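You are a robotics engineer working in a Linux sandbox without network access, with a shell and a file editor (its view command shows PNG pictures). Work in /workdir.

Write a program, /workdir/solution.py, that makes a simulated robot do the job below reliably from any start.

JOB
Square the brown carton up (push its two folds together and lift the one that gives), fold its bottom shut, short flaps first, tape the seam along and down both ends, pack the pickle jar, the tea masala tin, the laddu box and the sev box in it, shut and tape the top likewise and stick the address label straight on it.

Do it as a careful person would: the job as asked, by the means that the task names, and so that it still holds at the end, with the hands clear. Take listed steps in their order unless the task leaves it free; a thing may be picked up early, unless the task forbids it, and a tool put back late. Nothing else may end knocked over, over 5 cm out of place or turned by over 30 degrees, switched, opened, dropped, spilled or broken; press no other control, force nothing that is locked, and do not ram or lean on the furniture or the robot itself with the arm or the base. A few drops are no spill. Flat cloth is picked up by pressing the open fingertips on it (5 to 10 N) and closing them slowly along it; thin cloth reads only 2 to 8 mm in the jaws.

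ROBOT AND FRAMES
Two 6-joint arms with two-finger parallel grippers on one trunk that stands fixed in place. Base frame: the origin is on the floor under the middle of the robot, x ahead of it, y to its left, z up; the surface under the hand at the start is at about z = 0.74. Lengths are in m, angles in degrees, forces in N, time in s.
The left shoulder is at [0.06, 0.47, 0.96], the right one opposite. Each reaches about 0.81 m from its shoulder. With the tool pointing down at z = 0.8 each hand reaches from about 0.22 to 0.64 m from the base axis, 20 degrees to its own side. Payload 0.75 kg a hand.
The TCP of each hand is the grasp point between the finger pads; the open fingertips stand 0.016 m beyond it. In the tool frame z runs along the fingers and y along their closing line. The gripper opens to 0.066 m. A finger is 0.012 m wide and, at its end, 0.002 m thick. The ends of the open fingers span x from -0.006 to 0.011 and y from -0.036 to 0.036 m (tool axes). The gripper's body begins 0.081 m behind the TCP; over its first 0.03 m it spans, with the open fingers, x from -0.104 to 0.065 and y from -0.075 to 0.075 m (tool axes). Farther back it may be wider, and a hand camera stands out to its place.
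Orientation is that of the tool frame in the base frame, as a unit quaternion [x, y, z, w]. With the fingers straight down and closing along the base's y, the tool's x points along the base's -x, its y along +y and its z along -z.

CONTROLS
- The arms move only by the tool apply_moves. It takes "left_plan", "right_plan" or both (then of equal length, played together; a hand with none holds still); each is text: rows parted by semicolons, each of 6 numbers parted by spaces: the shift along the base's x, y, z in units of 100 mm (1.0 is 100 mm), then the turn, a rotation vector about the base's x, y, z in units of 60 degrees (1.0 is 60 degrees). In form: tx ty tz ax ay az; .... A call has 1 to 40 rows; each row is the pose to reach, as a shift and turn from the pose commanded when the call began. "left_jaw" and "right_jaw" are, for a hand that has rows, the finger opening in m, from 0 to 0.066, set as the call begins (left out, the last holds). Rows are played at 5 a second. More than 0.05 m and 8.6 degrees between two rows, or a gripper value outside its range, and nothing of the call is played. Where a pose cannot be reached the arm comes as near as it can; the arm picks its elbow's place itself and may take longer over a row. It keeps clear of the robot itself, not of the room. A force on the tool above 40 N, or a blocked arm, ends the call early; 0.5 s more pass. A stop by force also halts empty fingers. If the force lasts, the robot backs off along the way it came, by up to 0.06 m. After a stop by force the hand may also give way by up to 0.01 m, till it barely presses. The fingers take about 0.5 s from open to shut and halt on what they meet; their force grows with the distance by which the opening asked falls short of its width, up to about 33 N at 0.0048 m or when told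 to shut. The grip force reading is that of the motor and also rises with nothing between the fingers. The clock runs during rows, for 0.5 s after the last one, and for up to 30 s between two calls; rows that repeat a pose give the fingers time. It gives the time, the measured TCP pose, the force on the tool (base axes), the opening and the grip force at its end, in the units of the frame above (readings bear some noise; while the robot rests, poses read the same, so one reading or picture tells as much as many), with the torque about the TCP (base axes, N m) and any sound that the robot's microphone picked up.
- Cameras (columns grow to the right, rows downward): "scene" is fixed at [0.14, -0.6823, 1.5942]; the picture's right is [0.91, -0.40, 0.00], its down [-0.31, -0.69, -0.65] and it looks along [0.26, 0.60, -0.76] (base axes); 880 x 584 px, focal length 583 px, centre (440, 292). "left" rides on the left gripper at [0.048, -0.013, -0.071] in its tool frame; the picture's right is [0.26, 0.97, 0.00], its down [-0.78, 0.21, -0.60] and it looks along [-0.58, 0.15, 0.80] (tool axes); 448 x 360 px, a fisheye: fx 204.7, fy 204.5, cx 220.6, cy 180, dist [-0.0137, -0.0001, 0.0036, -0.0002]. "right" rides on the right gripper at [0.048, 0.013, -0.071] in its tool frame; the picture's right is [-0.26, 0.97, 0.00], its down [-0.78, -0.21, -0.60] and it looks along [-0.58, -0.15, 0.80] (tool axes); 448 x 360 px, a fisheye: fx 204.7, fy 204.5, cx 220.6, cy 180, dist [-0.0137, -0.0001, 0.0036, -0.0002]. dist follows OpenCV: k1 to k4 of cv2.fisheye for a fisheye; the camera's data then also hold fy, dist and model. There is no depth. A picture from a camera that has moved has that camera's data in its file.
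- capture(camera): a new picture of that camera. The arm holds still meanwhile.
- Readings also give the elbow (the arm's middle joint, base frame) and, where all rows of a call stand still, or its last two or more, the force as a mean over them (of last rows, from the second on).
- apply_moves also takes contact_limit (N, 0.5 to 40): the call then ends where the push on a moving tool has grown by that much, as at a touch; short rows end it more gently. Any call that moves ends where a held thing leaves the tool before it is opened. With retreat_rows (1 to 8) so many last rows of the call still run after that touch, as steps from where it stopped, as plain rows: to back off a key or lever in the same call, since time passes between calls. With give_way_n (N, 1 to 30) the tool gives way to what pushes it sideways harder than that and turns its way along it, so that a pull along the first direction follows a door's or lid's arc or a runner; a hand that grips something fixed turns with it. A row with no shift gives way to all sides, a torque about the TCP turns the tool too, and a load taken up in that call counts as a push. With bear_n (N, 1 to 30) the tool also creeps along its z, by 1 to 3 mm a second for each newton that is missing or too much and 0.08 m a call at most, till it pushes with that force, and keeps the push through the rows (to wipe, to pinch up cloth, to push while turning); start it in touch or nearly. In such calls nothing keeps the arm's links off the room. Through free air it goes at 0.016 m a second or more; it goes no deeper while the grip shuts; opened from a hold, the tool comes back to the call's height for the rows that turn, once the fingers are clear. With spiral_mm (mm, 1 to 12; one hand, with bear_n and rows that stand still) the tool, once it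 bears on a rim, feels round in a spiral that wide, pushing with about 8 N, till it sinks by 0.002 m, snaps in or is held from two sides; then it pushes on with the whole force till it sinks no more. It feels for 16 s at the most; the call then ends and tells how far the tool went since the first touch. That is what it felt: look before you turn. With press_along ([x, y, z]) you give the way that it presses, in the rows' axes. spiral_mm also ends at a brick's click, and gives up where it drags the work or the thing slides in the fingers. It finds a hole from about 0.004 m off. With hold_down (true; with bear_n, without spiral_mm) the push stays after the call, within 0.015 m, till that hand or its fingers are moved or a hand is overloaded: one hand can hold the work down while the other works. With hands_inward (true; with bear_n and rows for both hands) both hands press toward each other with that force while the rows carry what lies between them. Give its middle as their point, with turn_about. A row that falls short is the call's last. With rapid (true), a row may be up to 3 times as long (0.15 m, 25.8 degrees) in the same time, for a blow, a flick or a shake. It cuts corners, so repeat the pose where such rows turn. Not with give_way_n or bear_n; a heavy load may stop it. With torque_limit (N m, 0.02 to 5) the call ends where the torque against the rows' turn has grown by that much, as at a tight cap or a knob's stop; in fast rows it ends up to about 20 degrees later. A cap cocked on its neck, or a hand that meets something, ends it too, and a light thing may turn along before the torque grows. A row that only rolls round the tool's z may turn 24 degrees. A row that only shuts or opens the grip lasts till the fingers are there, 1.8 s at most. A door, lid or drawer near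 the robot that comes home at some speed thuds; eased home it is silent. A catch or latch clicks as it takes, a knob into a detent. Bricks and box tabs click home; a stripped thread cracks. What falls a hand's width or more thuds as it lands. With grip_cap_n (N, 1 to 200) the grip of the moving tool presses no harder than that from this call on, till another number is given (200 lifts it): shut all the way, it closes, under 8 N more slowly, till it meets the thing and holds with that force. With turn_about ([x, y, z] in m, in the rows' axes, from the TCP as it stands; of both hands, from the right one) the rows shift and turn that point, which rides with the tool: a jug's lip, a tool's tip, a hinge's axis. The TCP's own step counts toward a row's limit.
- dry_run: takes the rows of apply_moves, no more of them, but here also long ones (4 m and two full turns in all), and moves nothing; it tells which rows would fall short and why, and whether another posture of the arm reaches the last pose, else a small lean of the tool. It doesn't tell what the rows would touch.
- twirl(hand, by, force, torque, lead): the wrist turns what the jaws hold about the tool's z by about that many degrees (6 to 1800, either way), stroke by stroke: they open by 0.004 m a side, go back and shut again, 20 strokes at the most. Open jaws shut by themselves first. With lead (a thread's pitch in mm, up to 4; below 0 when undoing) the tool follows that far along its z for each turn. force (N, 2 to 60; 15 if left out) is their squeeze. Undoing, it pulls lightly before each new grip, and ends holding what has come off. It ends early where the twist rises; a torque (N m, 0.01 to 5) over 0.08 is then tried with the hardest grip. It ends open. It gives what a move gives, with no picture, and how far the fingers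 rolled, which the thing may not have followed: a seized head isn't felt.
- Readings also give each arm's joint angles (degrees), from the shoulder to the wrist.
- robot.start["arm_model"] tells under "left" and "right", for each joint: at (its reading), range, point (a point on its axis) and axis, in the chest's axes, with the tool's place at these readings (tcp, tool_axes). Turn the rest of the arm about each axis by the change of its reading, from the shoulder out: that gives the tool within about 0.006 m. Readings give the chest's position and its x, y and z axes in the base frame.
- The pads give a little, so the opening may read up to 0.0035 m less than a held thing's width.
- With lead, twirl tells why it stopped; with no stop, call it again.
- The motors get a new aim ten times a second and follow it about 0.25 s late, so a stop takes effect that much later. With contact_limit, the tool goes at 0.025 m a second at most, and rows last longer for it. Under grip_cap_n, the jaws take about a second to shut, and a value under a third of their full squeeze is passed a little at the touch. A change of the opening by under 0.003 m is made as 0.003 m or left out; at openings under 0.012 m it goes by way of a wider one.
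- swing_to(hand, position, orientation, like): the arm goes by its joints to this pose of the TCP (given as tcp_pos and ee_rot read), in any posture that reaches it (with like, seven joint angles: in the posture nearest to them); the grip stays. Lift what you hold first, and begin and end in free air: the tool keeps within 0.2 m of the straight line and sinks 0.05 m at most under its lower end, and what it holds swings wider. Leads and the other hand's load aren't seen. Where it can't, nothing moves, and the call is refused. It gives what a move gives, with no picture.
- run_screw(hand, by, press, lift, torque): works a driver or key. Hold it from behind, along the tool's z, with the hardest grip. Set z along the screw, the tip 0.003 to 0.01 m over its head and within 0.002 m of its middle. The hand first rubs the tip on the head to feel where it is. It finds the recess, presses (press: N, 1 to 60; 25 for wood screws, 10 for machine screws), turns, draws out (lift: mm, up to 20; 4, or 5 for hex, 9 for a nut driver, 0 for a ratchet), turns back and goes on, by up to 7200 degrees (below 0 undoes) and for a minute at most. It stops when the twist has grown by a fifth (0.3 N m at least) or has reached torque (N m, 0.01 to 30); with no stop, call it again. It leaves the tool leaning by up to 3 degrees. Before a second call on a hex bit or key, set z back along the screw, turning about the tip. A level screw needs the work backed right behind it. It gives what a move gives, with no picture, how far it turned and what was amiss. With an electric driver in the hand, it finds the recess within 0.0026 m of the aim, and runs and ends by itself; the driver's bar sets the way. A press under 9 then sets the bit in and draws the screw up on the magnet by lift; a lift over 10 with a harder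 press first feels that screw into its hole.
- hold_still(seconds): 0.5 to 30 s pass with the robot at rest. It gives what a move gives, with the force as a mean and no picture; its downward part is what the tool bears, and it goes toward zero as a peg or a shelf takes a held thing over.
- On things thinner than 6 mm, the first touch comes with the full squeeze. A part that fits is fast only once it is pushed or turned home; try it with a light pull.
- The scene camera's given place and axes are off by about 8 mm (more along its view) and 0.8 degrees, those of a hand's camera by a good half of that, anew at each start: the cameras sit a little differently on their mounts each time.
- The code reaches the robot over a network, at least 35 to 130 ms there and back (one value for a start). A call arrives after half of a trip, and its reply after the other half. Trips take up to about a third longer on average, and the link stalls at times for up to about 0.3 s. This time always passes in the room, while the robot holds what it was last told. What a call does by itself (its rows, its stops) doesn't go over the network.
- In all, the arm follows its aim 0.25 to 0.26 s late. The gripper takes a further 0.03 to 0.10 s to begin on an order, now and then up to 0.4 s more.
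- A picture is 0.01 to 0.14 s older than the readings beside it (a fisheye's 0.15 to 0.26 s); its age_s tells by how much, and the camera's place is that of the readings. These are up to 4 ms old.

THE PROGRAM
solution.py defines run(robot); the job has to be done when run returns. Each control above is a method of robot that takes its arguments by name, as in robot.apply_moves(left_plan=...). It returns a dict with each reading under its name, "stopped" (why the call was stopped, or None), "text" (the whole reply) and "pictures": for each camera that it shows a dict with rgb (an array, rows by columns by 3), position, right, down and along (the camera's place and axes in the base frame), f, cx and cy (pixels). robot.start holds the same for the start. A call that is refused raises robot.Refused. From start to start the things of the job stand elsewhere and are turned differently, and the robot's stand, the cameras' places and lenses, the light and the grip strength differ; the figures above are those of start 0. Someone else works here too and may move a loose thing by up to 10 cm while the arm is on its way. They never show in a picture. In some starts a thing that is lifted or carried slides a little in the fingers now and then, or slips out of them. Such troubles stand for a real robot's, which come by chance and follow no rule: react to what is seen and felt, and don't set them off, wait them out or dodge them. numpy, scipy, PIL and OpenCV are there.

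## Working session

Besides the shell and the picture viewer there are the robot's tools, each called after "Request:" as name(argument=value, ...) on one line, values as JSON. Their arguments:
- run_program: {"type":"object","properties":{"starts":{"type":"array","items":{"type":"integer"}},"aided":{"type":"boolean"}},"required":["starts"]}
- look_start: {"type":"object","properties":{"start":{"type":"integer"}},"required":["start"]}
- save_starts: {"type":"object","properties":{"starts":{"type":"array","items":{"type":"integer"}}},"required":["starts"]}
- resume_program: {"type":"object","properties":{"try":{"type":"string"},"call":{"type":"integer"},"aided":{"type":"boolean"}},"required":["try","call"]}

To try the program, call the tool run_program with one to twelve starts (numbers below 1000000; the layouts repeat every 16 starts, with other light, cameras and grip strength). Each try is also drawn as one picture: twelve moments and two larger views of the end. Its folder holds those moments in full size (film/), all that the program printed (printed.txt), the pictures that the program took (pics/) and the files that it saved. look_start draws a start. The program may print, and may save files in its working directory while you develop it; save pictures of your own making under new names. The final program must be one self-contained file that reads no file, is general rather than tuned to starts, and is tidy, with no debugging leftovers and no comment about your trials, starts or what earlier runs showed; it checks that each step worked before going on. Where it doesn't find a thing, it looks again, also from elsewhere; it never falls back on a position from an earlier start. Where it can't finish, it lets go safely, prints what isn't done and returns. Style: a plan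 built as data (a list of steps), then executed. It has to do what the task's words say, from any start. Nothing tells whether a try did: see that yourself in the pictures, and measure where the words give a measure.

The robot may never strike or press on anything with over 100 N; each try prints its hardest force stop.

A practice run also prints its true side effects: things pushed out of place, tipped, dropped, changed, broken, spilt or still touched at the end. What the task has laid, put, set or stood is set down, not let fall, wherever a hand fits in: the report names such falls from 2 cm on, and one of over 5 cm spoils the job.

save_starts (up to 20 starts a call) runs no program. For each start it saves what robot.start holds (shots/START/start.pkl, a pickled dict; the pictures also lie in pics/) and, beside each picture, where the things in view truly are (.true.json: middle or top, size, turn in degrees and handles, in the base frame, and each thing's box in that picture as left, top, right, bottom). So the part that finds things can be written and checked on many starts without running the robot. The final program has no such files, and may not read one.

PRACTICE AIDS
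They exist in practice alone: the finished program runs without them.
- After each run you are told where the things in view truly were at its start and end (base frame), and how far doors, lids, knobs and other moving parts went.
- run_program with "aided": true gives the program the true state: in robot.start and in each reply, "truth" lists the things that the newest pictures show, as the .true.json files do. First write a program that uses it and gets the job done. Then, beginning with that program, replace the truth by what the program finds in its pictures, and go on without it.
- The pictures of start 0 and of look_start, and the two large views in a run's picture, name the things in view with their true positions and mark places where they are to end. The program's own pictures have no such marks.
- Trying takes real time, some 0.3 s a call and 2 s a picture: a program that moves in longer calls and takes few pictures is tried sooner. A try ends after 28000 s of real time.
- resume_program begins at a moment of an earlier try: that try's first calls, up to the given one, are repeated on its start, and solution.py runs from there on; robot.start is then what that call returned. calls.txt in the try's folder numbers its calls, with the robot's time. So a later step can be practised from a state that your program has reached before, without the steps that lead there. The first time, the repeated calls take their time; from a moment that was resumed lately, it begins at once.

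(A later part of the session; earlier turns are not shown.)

```bash
cd /workdir; for e in 14 16 17 18 23 25; do echo "#### $e"; tail -n +2 dev/e_$e.py; done
```

```text
#### 14
import itertools
def run(robot):
    robot=Spy(robot); rig=Rig(robot); S=load_state(rig); B=S['B']; TRUE_WORLD(rig,1)
    rig.solids['carton']=list(Carton(B).panels().values())
    E=Pose((0.37,0.0,TABLE+0.118),np.column_stack([-Y,-X,-Z]))
    def way(a):
        P=B.nudged(a*B.to(E)); low=(P@BOXC)[:,2].min()
        return P.shifted(Z*(TABLE-low+0.02*min(1,8*a,8*(1-a))))
    P={}
    for h in HANDS:
        def score(o):
            g=[pinch(way(a),h,*o) for a in np.linspace(0,1,7)]
            return min(rig.room(h,[g[0].ahead(-0.04),g[0]],0.04,touch=['carton']),rig.room(h,g,0.0,ignore=['carton']))
        P[h]=max(itertools.product((25,30,35,40,45),[-1],(1,-1),(-0.03,-0.015,0,0.015)),key=score); LOG(h,P[h],score(P[h]))
    def hands(B,back=0): return {h:pinch(B,h,*P[h]).ahead(-back) for h in HANDS}
    rig.travel(**hands(B,0.04),jaws={'left':0.04,'right':0.04},rest=1)
    rig.move(**hands(B,0.02),speed=0.05); rig.move(**hands(B),speed=0.05,rest=1)
    rig.move(jaws={'left':0,'right':0},rest=4,free=False); TRUE_CARTON(rig,'pinched'); LOG(rig.width('left'),rig.width('right'))
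    save_state(robot,rig=rig,B=B)
    rig.move(**hands(B.shifted(Z*0.06)),speed=0.06,rest=3,free=False); TRUE_CARTON(rig,'lift'); LOG([rig.force(h) for h in HANDS])
    rig.move(**hands(B.shifted(Z*0.03)),speed=0.06,rest=3,free=False); LOG([rig.force(h) for h in HANDS])
    W=[hands(way(a)) for a in np.linspace(0,1,17)[2:]]
    rig.move(**{h:[w[h] for w in W[:7]] for h in HANDS},speed=0.08,spin=25,free=False); TRUE_CARTON(rig,'half')
    rig.move(**{h:[w[h] for w in W[7:]] for h in HANDS},speed=0.08,spin=25,free=False,rest=1); TRUE_CARTON(rig,'down')
    rig.move(jaws={'left':0.03,'right':0.03},rest=3)
    rig.move(**{h:p.shifted(Z*0.04-X*0.03) for h,p in hands(E).items()}); K=TRUE_CARTON(rig,'free')
    save_state(robot,rig=rig,K=K)
#### 16
def run(robot):
    robot=Spy(robot); rig=Rig(robot); S=load_state(rig); K=S['K']
    E=Pose((0.39,-0.04,TABLE+0.118),turn(Z,-30)@turn(X,180))
    K=carry(rig,K,E,{'left':'left','right':'right'},'bottom',range(-60,61,15),(-0.03,0,0.03))
    save_state(robot,rig=rig,K=K)
    K=fold(rig,K,{'left':'left','right':'right'},'bottom',[(-20,0.055,0),(0,0.055,0),(30,0.055,0),(60,0.048,0),(90,0.035,0),(110,0.034,0.002),(126,0.034,0.005)],10,leans=(-5,5,15,25))
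    save_state(robot,rig=rig,K=K)
    K=fold(rig,K,{'left':'back','right':'front'},'bottom',[(-20,0.055,0),(0,0.055,0),(15,0.055,0),(25,0.055,0),(40,0.055,0),(70,0.05,0),(90,0.045,0.005)],8,xs=(-0.04,-0.02,0,0.02,0.04))
    save_state(robot,rig=rig,K=K)
#### 17
def bent(K,end,**a): return Carton(K.pose,K.corner,{**K.flaps,**{(w,end):v for w,v in a.items()}})
def top_frame(K,end):
    """on the long flaps' hinge level, x along the seam toward the robot's right, z up"""
    x=K.pose.R[:,0]*np.sign(-K.pose.R[1,0]); x=unit(x*vec(1,1,0))
    return Pose(K.pose@(ENDS[end]*0.048*Z),np.column_stack([x,np.cross(Z,x),Z]))
def wedge(F,hand,tilt,sway,flip,y):
    s=-SIDE[hand]; R=turn(X,sway)@turn(Y,s*tilt)
    tip=vec(-s*0.049,y,-0.007)
    return F@tool(tip+R@vec(s*0.034,0,0.016),R@-Z,R@X*flip)
def run(robot):
    robot=Spy(robot); rig=Rig(robot); S=load_state(rig); K=S['K']; end='bottom'; F=top_frame(K,end)
    best=[]
    for holder in HANDS:
        for A in ('front','back'):
            pin=other(holder); K2=bent(K,end,**{A:38})
            rig.solids['carton']=[s for n,s in K.panels().items() if n not in (('left',end),('right',end))]+[K2.panels()[A,end]]
            o1=list(itertools.product((24,28,32),range(-30,31,10),(1,-1),(-0.02,-0.01,0,0.01,0.02)))
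            w1=[[wedge(F,holder,*o).shifted(Z*z) for z in (0.09,0.05,0)] for o in o1]
            r1=sorted([(min(rig.room(holder,w,0.066),0.02),i) for i,w in enumerate(w1)],reverse=True)[:20]
            rig.solids['carton']=[s for n,s in bent(K,end,left=90,right=90).panels().items() if n!=(A,end)]
            o2=list(itertools.product(range(-60,61,15),(1,-1),(-0.08,-0.06,-0.04,0.04,0.06,0.08)))
            w2=[[grasp(K,A,end,*o).ahead(-0.04)]+[grasp(bent(K,end,**{A:a}),A,end,*o) for a in (0,19,38)] for o in o2]
            r2=sorted([(min(rig.room(pin,w[:2],0.03),rig.room(pin,w[1:],0.004),0.02),i) for i,w in enumerate(w2)],reverse=True)[:60]
            b1={i:rig.balls(holder,ease(holder,w1[i])[0],0.066) for _,i in r1}; b2={i:rig.balls(pin,ease(pin,w2[i][1:])[0],0.004) for _,i in r2}
            c=max((min(s1,s2,apart(b1[i][:,None],b2[j][None]).min()-0.015)+0.1*(s1+s2),i,j) for s1,i in r1 for s2,j in r2)
            LOG(holder,A,round(c[0],4),o1[c[1]],o2[c[2]],round(r1[0][0],4),round(r2[0][0],4))
            best.append((c[0],holder,A,w1[c[1]],o2[c[2]],w2[c[2]]))
    _,holder,A,w1,o2,w2=max(best,key=lambda b:b[0]); pin=other(holder)
    rig.solids['carton']=list(K.panels().values())
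    rig.travel(**{holder:w1[0],pin:w2[0]},jaws={holder:0.066,pin:0.03},rest=1)
    rig.move(**{pin:w2[1]},speed=0.05,rest=1); rig.move(jaws={pin:0},rest=4,free=False); LOG(rig.width(pin))
    rig.move(**{holder:w1[1:]},speed=0.06,rest=1,free=False); TRUE_CARTON(rig,'wedge',old=K)
    rig.move(**{pin:[grasp(bent(K,end,**{A:a}),A,end,*o2) for a in (10,20,30,38)]},spin=20,rest=1,free=False); TRUE_CARTON(rig,'38',old=K)
    rig.move(**{holder:w1[1::-1]},speed=0.08,rest=1); K2=TRUE_CARTON(rig,'out',old=bent(K,end,**{A:38,'left':88,'right':88}))
    save_state(robot,rig=rig,K=K2,A=A,pin=pin,o2=o2)
#### 18
def run(robot):
    robot=Spy(robot); rig=Rig(robot); S=load_state(rig); K=S['K']; end='bottom'; F=top_frame(K,end); o2=S['o2']
    stops=[(-20,0.055,0),(0,0.055,0),(20,0.055,0),(40,0.055,0),(65,0.05,0),(90,0.04,0.002),(90,0.04,0.005)]
    W=push_options(rig,K,'right','front',end,stops,(-0.02,0,0.02,0.04))
    rig.travel(right=W[0],jaws={'right':0})
    for k in (2,4,6):
        rig.move(right=W[k-1:k+1],speed=0.06,free=False,rest=1); K=TRUE_CARTON(rig,str(stops[k]),old=bent(K,end,front=stops[k][0]))
    g=rig.goal('left')
    rig.move(left=[grasp(bent(K,end,back=15),'back',end,*o2)],jaws={'left':0.03},rest=1)
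    rig.move(left=rig.goal('left').ahead(-0.085)); K=TRUE_CARTON(rig,'released',old=bent(K,end,back=0))
    V=push_options(rig,K,'left','back',end,stops,(0,-0.02,-0.04,-0.06))
    rig.travel(left=V[0],jaws={'left':0})
    for k in (2,4,6):
        rig.move(left=V[k-1:k+1],speed=0.06,free=False,rest=1); K=TRUE_CARTON(rig,str(stops[k]),old=bent(K,end,back=stops[k][0]))
    rig.state=robot.hold_still(seconds=6)
    rig.move(left=V[5:2:-1]+[V[2].ahead(-0.03)],right=W[5:2:-1]+[W[2].ahead(-0.03)],speed=0.08,rest=1)
    K=TRUE_CARTON(rig,'rest',old=bent(K,end,back=42,front=42))
    save_state(robot,rig=rig,K=K)
#### 23
def run(robot):
    robot=Spy(robot); rig=Rig(robot); S=load_state(rig); K=S['K']
    walls={'left':'left','right':'right'}
    E=Pose((0.43,0.0,0.8),np.column_stack([-Y,Z,-X]))
    K=hug(rig,K,E,walls,'front')
    if K is None: return
    save_state(robot,rig=rig,K=K)
    E=Pose((0.375,0.02,0.8),turn(Z,-90))
    K=carry(rig,K,E,walls,'top',range(-60,61,10),(-0.03,-0.015,0,0.015,0.03)); save_state(robot,rig=rig,K=K)
#### 25
def run(robot):
    robot=Spy(robot); rig=Rig(robot); S=load_state(rig); K=S['K']; T,G=TRUE_WORLD(rig,1); LOG(K.pose.R)
    K=spread_flaps(rig,K,{'left':'left','right':'right'},'top',-90,2)
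    K=spread_flaps(rig,K,{'left':'back','right':'front'},'top',-90,2)
    rig.travel(right=parked('right')); save_state(robot,rig=rig,K=K)
    places={'pickle jar':(-0.058,0.034,0),'tea masala tin':(-0.057,-0.033,0),'laddu box':(0.069,0,-12),'sev box':(0.008,0,0)}
    inside=[]
    for n,(x,y,lean) in places.items():
        t=T[n]; size=np.array(t['size']); LOG(n,t); cyl='box' not in n
        I=Pose(t['centre'],turn(Z,t['yaw'])); solid=rig.solids.pop(n)
        floor=-0.042 if abs(x)>0.03 else -0.046
        best=[]
        for yaw,pitch,ey in itertools.product(range(0,360,15) if cyl else (0,180),(-20,-10,0,10,20),(90,270)):
            g=tool(vec(0,0,size[2]/2-0.014),turn(X,pitch)@-Z,X).ahead(-0.016)
            A=I@Pose((0,0,0),turn(Z,yaw))@g
            D=K.pose@Pose((x,y,floor+size[2]/2+size[0]/2*np.sin(np.radians(abs(lean)))),turn(Y,lean)@turn(Z,ey-90))
            B=D@g; w=size[0]+0.007
            best.append((min(rig.room('left',[A.shifted(Z*0.08),A],0.066),rig.room('left',[B.shifted(Z*0.13),B],w,touch=['carton'])-1e-4*abs(pitch),0.012-1e-4*abs(pitch))+0.1*ease('left',[A,B])[1],yaw,pitch,ey,A,B,D,g))
        s,yaw,pitch,ey,A,B,D,g=max(best,key=lambda b:b[0]); LOG(round(s,4),yaw,pitch,ey,'finger gap',rig.room('left',[B],w))
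        rig.travel(left=A.shifted(Z*0.06),jaws={'left':0.066}); rig.settle(left=A.shifted(Z*0.025)); rig.move(left=A,speed=0.05,rest=1)
        rig.move(jaws={'left':0},rest=6,free=False,grip_cap_n=20); LOG('w',rig.width('left'),rig.state['left_grip_force'])
        rig.move(left=A.shifted(Z*0.1),rest=1); rig.view('left'); TR(robot,n)
        rig.load['left']=np.array([[*(g.inv()@vec(0,yy,0)),0.035] for yy in ((0,) if cyl else (-0.02,0.02))])
        rig.travel(left=B.shifted(Z*0.13),speed=0.2); rig.settle(left=B.shifted(Z*0.095)); rig.view('left')
        rig.move(left=B.shifted(Z*0.02),speed=0.06); rig.move(left=B.shifted(Z*-0.001),speed=0.04,rest=1,free=False)
        rig.move(jaws={'left':w},rest=3,grip_cap_n=200); rig.load['left']=np.zeros((0,4))
        rig.move(left=[B.ahead(-0.03),B.ahead(-0.03).shifted(Z*0.1)],speed=0.08); rig.view('left'); K=TRUE_CARTON(rig,'packed',old=K)
        if not globals().get('FAKE'): LOG('  in carton',((K.pose.inv()@np.array(robot.truth[n]['centre']))*1000).round(0),robot.truth[n].get('tilt'))
    save_state(robot,rig=rig,K=K)
```

```bash
cd /workdir; mkdir -p old; cp -r src old/src1; cp -r dev old/dev1; cat dev/mk.py dev/fake.py; python3 - <<'E'
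import pickle
s=pickle.load(open('/workdir/shots/1/start.pkl','rb')); print(s.keys())
import pickle,glob
f=open('/workdir/runs/058_start1/log.pkl','rb')
for i in range(3):
    r=pickle.load(f); print(r['name'],[k for k in r['reply']], r['reply'].get('heard'))
E
```

```text
import sys,glob
src=''.join(open(f).read() for f in sorted(glob.glob('/workdir/src/[a-z]_*.py')))
if len(sys.argv)>1:
    src+=open('/workdir/dev/harness.py').read()+'\n\n'
    for a in sys.argv[2:]: src+=a+'\n'
    src+=open(sys.argv[1]).read()
open('/workdir/solution.py','w').write(src)
compile(src,'solution.py','exec')
# runs solution.py against an ideal kinematic robot (no contacts, blank pictures), to catch path errors before a real try
import sys,os,pickle,glob,numpy as np
from scipy.spatial.transform import Rotation
g={'__name__':'sol','FAKE':True}; os.makedirs('/workdir/tmp/fake',exist_ok=True); os.chdir('/workdir/tmp/fake')
exec(compile(open('/workdir/solution.py').read(),'solution.py','exec'),g)
def readlog(run):
    out=[];f=open(run+'/log.pkl','rb')
    while True:
        try: out.append(pickle.load(f))
        except EOFError: return out
class Fake:
    class Refused(Exception): pass
    def __init__(s):
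        st=g['RESUME_TRY'].split('start')[1] if 'RESUME_TRY' in g else '0'
        s.start=pickle.load(open(f'/workdir/shots/{int(st)%16}/start.pkl','rb')); s.pics=s.start['pictures']; s.truth=[]
        if 'RESUME_TRY' in g:
            L=[r for r in readlog('/workdir/runs/'+g['RESUME_TRY']) if r['n']<=g['RESUME_CALL']]
            s.start={**s.start,**L[-1]['state']}
            T={t['name']:t for r in L for t in r['reply'].get('truth',[]) or []}; s.truth=list(T.values()); s.start['truth']=s.truth
        s.st={k:v for k,v in s.start.items() if k!='pictures'}; s.st['stopped']=None; s.st['text']=''; s.rows=0
    def apply_moves(s,**k):
        for h in ('left','right'):
            if h+'_jaw' in k: s.st[h+'_width']=k[h+'_jaw']
            if h+'_plan' not in k: continue
            rows=np.array([r.split() for r in k[h+'_plan'].split(';')],float)/np.repeat([10,3/np.pi],3)
            P=g['Pose'](s.st[h+'_tcp_pos'],Rotation.from_quat(s.st[h+'_ee_rot']).as_matrix()); q=np.delete(s.st[h+'_joint angles'],2)
            P=getattr(s,h,P)
            for r in rows: Q=P.nudged(r); q=g['joints_for'](h,Q)[0]
            setattr(s,h,Q); s.st[h+'_tcp_pos']=list(Q.p); s.st[h+'_ee_rot']=list(Rotation.from_matrix(Q.R).as_quat()); s.st[h+'_joint angles']=list(np.insert(q,2,0))
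        s.st['time_s']+=len(rows)/5+0.5
        return dict(s.st)
    def capture(s,camera): return dict(pictures={camera:s.pics[camera]},truth=s.truth)
    def hold_still(s,seconds): return dict(s.st)
f=Fake(); t0=f.st['time_s']; g['run'](f); print('fake ok, sim s',round(f.st['time_s']-t0))
dict_keys(['stopped', 'text', 'time_s', 'left_tcp_pos', 'left_ee_rot', 'left_ft_force', 'left_torque', 'left_width', 'left_grip_force', 'left_joint angles', 'left_elbow', 'right_tcp_pos', 'right_ee_rot', 'right_ft_force', 'right_torque', 'right_width', 'right_grip_force', 'right_joint angles', 'right_elbow', 'chest position', 'chest axes', 'pictures', 'arm_model'])
apply_moves ['stopped', 'text', 'time_s', 'left_tcp_pos', 'left_ee_rot', 'left_ft_force', 'left_torque', 'left_width', 'left_grip_force', 'left_joint angles', 'left_elbow', 'right_tcp_pos', 'right_ee_rot', 'right_ft_force', 'right_torque', 'right_width', 'right_grip_force', 'right_joint angles', 'right_elbow', "right joints allow a turn about the tool's z of", 'chest position', 'chest axes', 'truth'] None
capture ['stopped', 'text', 'taken', 'truth'] None
apply_moves ['stopped', 'text', 'time_s', 'left_tcp_pos', 'left_ee_rot', 'left_ft_force', 'left_torque', 'left_width', 'left_grip_force', 'left_joint angles', 'left_elbow', 'right_tcp_pos', 'right_ee_rot', 'right_ft_force', 'right_torque', 'right_width', 'right_grip_force', 'right_joint angles', 'right_elbow', "right joints allow a turn about the tool's z of", 'chest position', 'chest axes', 'heard', 'truth'] snap
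```

```bash
cd /workdir; ls; wc -l src/*.py dev/*.py
```

```text
dev
old
pics
runs
shots
solution.py
src
start0
tmp
   133 src/a_base.py
   132 src/b_arm.py
   225 src/c_rig.py
    56 src/d_edges.py
   154 src/e_flat.py
    44 src/f_carton.py
    16 dev/an_hug.py
    14 dev/an_lab.py
    13 dev/an_leaf.py
    21 dev/an_ov.py
    12 dev/an_z.py
    57 dev/calfit.py
    55 dev/calfit2.py
    49 dev/calfit3.py
    27 dev/calfit4.py
     5 dev/chk.py
     4 dev/dbg_route.py
    26 dev/e_1.py
    15 dev/e_10.py
    21 dev/e_11.py
    23 dev/e_12.py
    13 dev/e_13.py
    28 dev/e_14.py
    18 dev/e_15.py
    10 dev/e_16.py
    36 dev/e_17.py
    19 dev/e_18.py
    26 dev/e_19.py
    36 dev/e_2.py
    27 dev/e_20.py
    29 dev/e_21.py
    18 dev/e_22.py
    10 dev/e_23.py
    21 dev/e_24.py
    30 dev/e_25.py
    13 dev/e_26.py
    21 dev/e_27.py
    21 dev/e_28.py
    30 dev/e_29.py
    34 dev/e_3.py
    34 dev/e_30.py
    30 dev/e_31.py
    28 dev/e_4.py
    26 dev/e_5.py
    19 dev/e_6.py
    42 dev/e_7.py
    10 dev/e_8.py
    20 dev/e_9.py
    31 dev/e_cal.py
    24 dev/e_ctl.py
    34 dev/fake.py
    28 dev/fric.py
    16 dev/fric2.py
    29 dev/fric3.py
     7 dev/gunlib.py
    24 dev/handshape.py
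   188 dev/harness.py
    27 dev/lay.py
    15 dev/lay2.py
   164 dev/lib1.py
    15 dev/map1.py
     5 dev/map2.py
     8 dev/mk.py
    19 dev/show.py
    46 dev/util.py
  2431 total
```

```bash
cd /workdir; cat src/a_base.py src/b_arm.py
```

```text
"""Squares up a flat carton, tapes its bottom, packs it, tapes its top and labels it."""
import cv2
import numpy as np
from scipy import ndimage
from scipy.optimize import least_squares
from scipy.spatial.transform import Rotation

TABLE = 0.74
X, Y, Z = np.eye(3)
HANDS = ("left", "right")


class Failure(Exception):
    """A step did not work and could not be put right."""


# ---------------------------------------------------------------- geometry

def vec(*values):
    return np.array(values, float)


def unit(v):
    return np.asarray(v, float) / np.linalg.norm(v)


def rotation(vector):
    return cv2.Rodrigues(np.array(vector, float))[0]


def turn(axis, degrees):
    return rotation(unit(axis) * np.radians(degrees))


def rotvec(matrix):
    return Rotation.from_matrix(matrix).as_rotvec()


def wrap(degrees, period=360.0):
    return (degrees + period / 2) % period - period / 2


def heading(v):
    return np.degrees(np.arctan2(v[1], v[0]))


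class Pose:
    """A rigid frame: origin p and axes R (columns)."""

    def __init__(self, p=(0, 0, 0), R=None):
        self.p = np.array(p, float)
        self.R = np.eye(3) if R is None else np.array(R, float)

    def __matmul__(self, other):
        if isinstance(other, Pose):
            return Pose(self.p + self.R @ other.p, self.R @ other.R)
        return np.asarray(other, float) @ self.R.T + self.p

    def inv(self):
        return Pose(-self.R.T @ self.p, self.R.T)

    def shifted(self, by):
        return Pose(self.p + by, self.R)

    def ahead(self, distance):
        return Pose(self.p + distance * self.R[:, 2], self.R)

    def turned(self, axis, degrees, about=None):
        about = self.p if about is None else about
        R = turn(axis, degrees)
        return Pose(about + R @ (self.p - about), R @ self.R)

    def nudged(self, six):
        return Pose(self.p + six[:3], rotation(six[3:6]) @ self.R)

    def to(self, other):
        return np.r_[other.p - self.p, rotvec(other.R @ self.R.T)]

    def gap(self, other):
        six = self.to(other)
        return np.linalg.norm(six[:3]), np.degrees(np.linalg.norm(six[3:]))


def flat_pose(x, y, yaw, z=TABLE):
    return Pose((x, y, z), turn(Z, yaw))


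def tool(point, along, closing):
    """The tool frame at a point, its fingers along one direction and closing along another."""
    z = unit(along)
    y = unit(closing - np.dot(closing, z) * z)
    return Pose(point, np.column_stack([np.cross(y, z), y, z]))


# ---------------------------------------------------------------- cameras

class View:
    """A picture with its lens and the pose of its camera."""

    def __init__(self, picture):
        self.rgb = np.asarray(picture["rgb"])
        axes = np.column_stack([picture["right"], picture["down"], picture["along"]])
        self.pose = Pose(picture["position"], Rotation.from_matrix(axes).as_matrix())
        self.focal = vec(picture["f"], picture.get("fy", picture["f"]))
        self.centre = vec(picture["cx"], picture["cy"]) - 0.5
        self.dist = np.asarray(picture["dist"]) if picture.get("model") == "fisheye" else None

    def _bend(self, angle):
        return angle * (1 + sum(k * angle ** (2 * i + 2) for i, k in enumerate(self.dist)))

    def project(self, points, pose=None):
        q = (pose or self.pose).inv() @ points
        if self.dist is None:
            return q[..., :2] / np.maximum(q[..., 2:], 1e-3) * self.focal + self.centre
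        r = np.maximum(np.linalg.norm(q[..., :2], axis=-1, keepdims=True), 1e-9)
        angle = np.minimum(np.arctan2(r, q[..., 2:]), 1.7)
        return q[..., :2] / r * self._bend(angle) * self.focal + self.centre

    def rays(self, pixels):
        m = (np.asarray(pixels, float) - self.centre) / self.focal
        if self.dist is None:
            d = np.concatenate([m, np.ones_like(m[..., :1])], -1)
        else:
            r = np.maximum(np.linalg.norm(m, axis=-1, keepdims=True), 1e-9)
            angle = r.copy()
            for _ in range(5):
                angle += r - self._bend(angle)
            d = np.concatenate([m / r * np.sin(angle), np.cos(angle)], -1)
        return (d / np.linalg.norm(d, axis=-1, keepdims=True)) @ self.pose.R.T

    def on_level(self, pixels, z):
        d = self.rays(pixels)
        return self.pose.p + d * (z - self.pose.p[2]) / np.minimum(d[..., 2:], -1e-3)


# ---------------------------------------------------------------- arms

UPPER_ARM, FOREARM, HAND_LENGTH = vec(0.05955, 0, 0.3), 0.3, 0.1997
JOINT_RANGE = np.array([[-175, 175], [-104, 70], [2, 178], [-175, 175], [-105, 126], [-175, 175]], float)
TOOL_AXES = np.column_stack([-Z, Y, X])
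SIDE = {"left": 1.0, "right": -1.0}
HAND_CORNERS = np.array([(x, y, z) for x in (-0.104, 0.065) for y in (-0.075, 0.075) for z in (-0.081, -0.16)]
                        + [(0, -0.036, 0.016), (0, 0.036, 0.016)])


def other(hand):
    return HANDS[1 - HANDS.index(hand)]


def shoulder(hand):
    return vec(0.06, 0.47 * SIDE[hand], 0.96)


def chain(hand, q):
    """The points and axes of the six joints, and the tool's pose, at joint angles q."""
    s = -SIDE[hand]
    R = turn(Z, s * q[0])
    axes = [s * Z, R[:, 1], R[:, 1]]
    R = R @ turn(Y, q[1])
    elbow = shoulder(hand) + R @ UPPER_ARM
    R = R @ turn(Y, q[2] - 90)
    wrist = elbow + FOREARM * R[:, 0]
    axes.append(s * R[:, 0])
    R = R @ turn(X, s * q[3])
    axes.append(R[:, 1])
    R = R @ turn(Y, q[4]) @ turn(X, s * q[5])
    axes.append(s * R[:, 0])
    points = np.array([shoulder(hand)] * 2 + [elbow] + [wrist] * 3)
    return points, np.array(axes), Pose(wrist + HAND_LENGTH * R[:, 0], R @ TOOL_AXES)


def joints_for(hand, pose):
    """Joint angles for a tool pose, with the wrist bent forward, and the reach to spare."""
    s = -SIDE[hand]
    d = pose.p - HAND_LENGTH * pose.R[:, 2] - shoulder(hand)
    upper = np.linalg.norm(UPPER_ARM)
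    spare = upper + FOREARM - np.linalg.norm(d)
    span = min(np.linalg.norm(d), upper + FOREARM - 1e-6)
    lean = np.degrees(np.arctan2(UPPER_ARM[0], UPPER_ARM[2]))
    rise = np.degrees(np.arctan2(d[2], np.hypot(d[0], d[1])))
    at_shoulder = np.degrees(np.arccos((upper ** 2 + span ** 2 - FOREARM ** 2) / (2 * upper * span)))
    at_elbow = np.degrees(np.arccos((upper ** 2 + FOREARM ** 2 - span ** 2) / (2 * upper * FOREARM)))
    arm = [s * heading(d), 90 - rise - at_shoulder - lean, 180 - at_elbow + lean]
    W = (turn(Z, heading(d)) @ turn(Y, arm[1] + arm[2] - 90)).T @ pose.R @ TOOL_AXES.T
    roll, twist = np.degrees(np.arctan2(W[1, 0], -W[2, 0])), np.degrees(np.arctan2(W[0, 1], W[0, 2]))
    bend = np.degrees(np.arccos(np.clip(W[0, 0], -1, 1)))
    return vec(*arm, s * roll, bend, s * twist), spare


def jacobian(hand, q, point=None):
    """How a point of the tool shifts and turns per degree of each joint."""
    points, axes, pose = chain(hand, q)
    return np.radians(np.c_[np.cross(axes, (pose.p if point is None else point) - points), axes].T)


class ArmErrors:
    """What lies between an arm's readings and the truth: the joints' zeros and the camera's seat."""

    SPREAD = np.r_[1.5, 0.4, 0.6, 3.0, 3.0, 4.0, [0.004] * 3, [0.008] * 3]

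    def __init__(self, hand, values=None):
        self.hand = hand
        self.values = np.zeros(12) if values is None else values

    def true_pose(self, read, q):
        return chain(self.hand, q + self.values[:6])[2] @ chain(self.hand, q)[2].inv() @ read

    def read_pose(self, pose, q):
        return chain(self.hand, q - self.values[:6])[2] @ chain(self.hand, q)[2].inv() @ pose

    def true_camera(self, read, q):
        nominal = chain(self.hand, q)[2]
        return chain(self.hand, q + self.values[:6])[2] @ (nominal.inv() @ read).nudged(self.values[6:])


# ---------------------------------------------------------------- room to move

class Solid:
    """A block, or a cylinder about its z, that the arms must keep clear of."""

    def __init__(self, pose, half, cylinder=False):
        self.pose, self.half, self.cylinder = pose, np.array(half, float), cylinder

    def distance(self, points):
        local = np.abs((points - self.pose.p) @ self.pose.R)
        if self.cylinder:
            local[..., 0], local[..., 1] = np.hypot(local[..., 0], local[..., 1]), 0
        out = local - self.half
        return np.linalg.norm(np.maximum(out, 0), axis=-1) + np.minimum(out.max(-1), 0)


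FINGER_BALLS = [(0.002, 0.001, 0.012, 0.005)] + [
    (side * x, y, z, radius) for side in (-1, 1) for x, y, z, radius in
    ((0.005, 0.004, 0.0, 0.006), (0.01, 0.007, -0.017, 0.009), (0.016, 0.011, -0.04, 0.012), (0.014, 0.012, -0.063, 0.014))]
BODY_BALLS = ([(x, y, -0.098, 0.018) for x in (-0.012, 0.012) for y in (-0.058, -0.03, 0, 0.03, 0.058)]
              + [(0, 0, -0.125, 0.035), (0, 0, -0.16, 0.037), (0, 0, -0.2, 0.044)] + [(-0.045, 0, -0.125, 0.02)]
              + [(-0.081, y, z, 0.023) for y in (-0.008, 0.008) for z in (-0.104, -0.135)])
FINGERS = 2 * len(FINGER_BALLS)


def hand_balls(hand, width):
    """Balls (x, y, z and radius, in the tool's frame) that cover a hand; those of the fingers come first."""
    fingers = [(x, side * (y + width / 2), z, radius) for side in (-1, 1) for x, y, z, radius in FINGER_BALLS]
    return np.array(fingers + BODY_BALLS + [(0.05, -0.013 * SIDE[hand], z, 0.017) for z in (-0.083, -0.1)])


def arm_balls(hand, q, on_tool):
    points, _, pose = chain(hand, q)
    links = [(*(points[0] + t * (points[2] - points[0])), 0.045) for t in (0.6, 0.8, 1.0)]
    links += [(*(points[2] + t * (points[3] - points[2])), 0.036) for t in np.arange(1, 7) / 7]
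    return np.r_[np.c_[pose @ on_tool[:, :3], on_tool[:, 3]], links]


def apart(a, b):
    """The least gap between two sets of balls, or between each pair of two series of sets."""
    gaps = np.linalg.norm(a[..., :, None, :3] - b[..., None, :, :3], axis=-1) - a[..., :, None, 3] - b[..., None, :, 3]
    return gaps.min((-1, -2))


def ease(hand, poses):
    """The joint angles along poses, and how far they keep from all limits, reckoned as a length."""
    angles, spare = (np.array(part) for part in zip(*(joints_for(hand, pose) for pose in poses)))
    limits = min((angles - JOINT_RANGE[:, 0]).min(), (JOINT_RANGE[:, 1] - angles).min(), angles[:, 4].min() - 12) - 3
    leap = 60 - np.abs(np.diff(angles, axis=0)).max(initial=0)
    return angles, min(spare.min() - 0.004, 0.002 * limits, 0.002 * leap)
```

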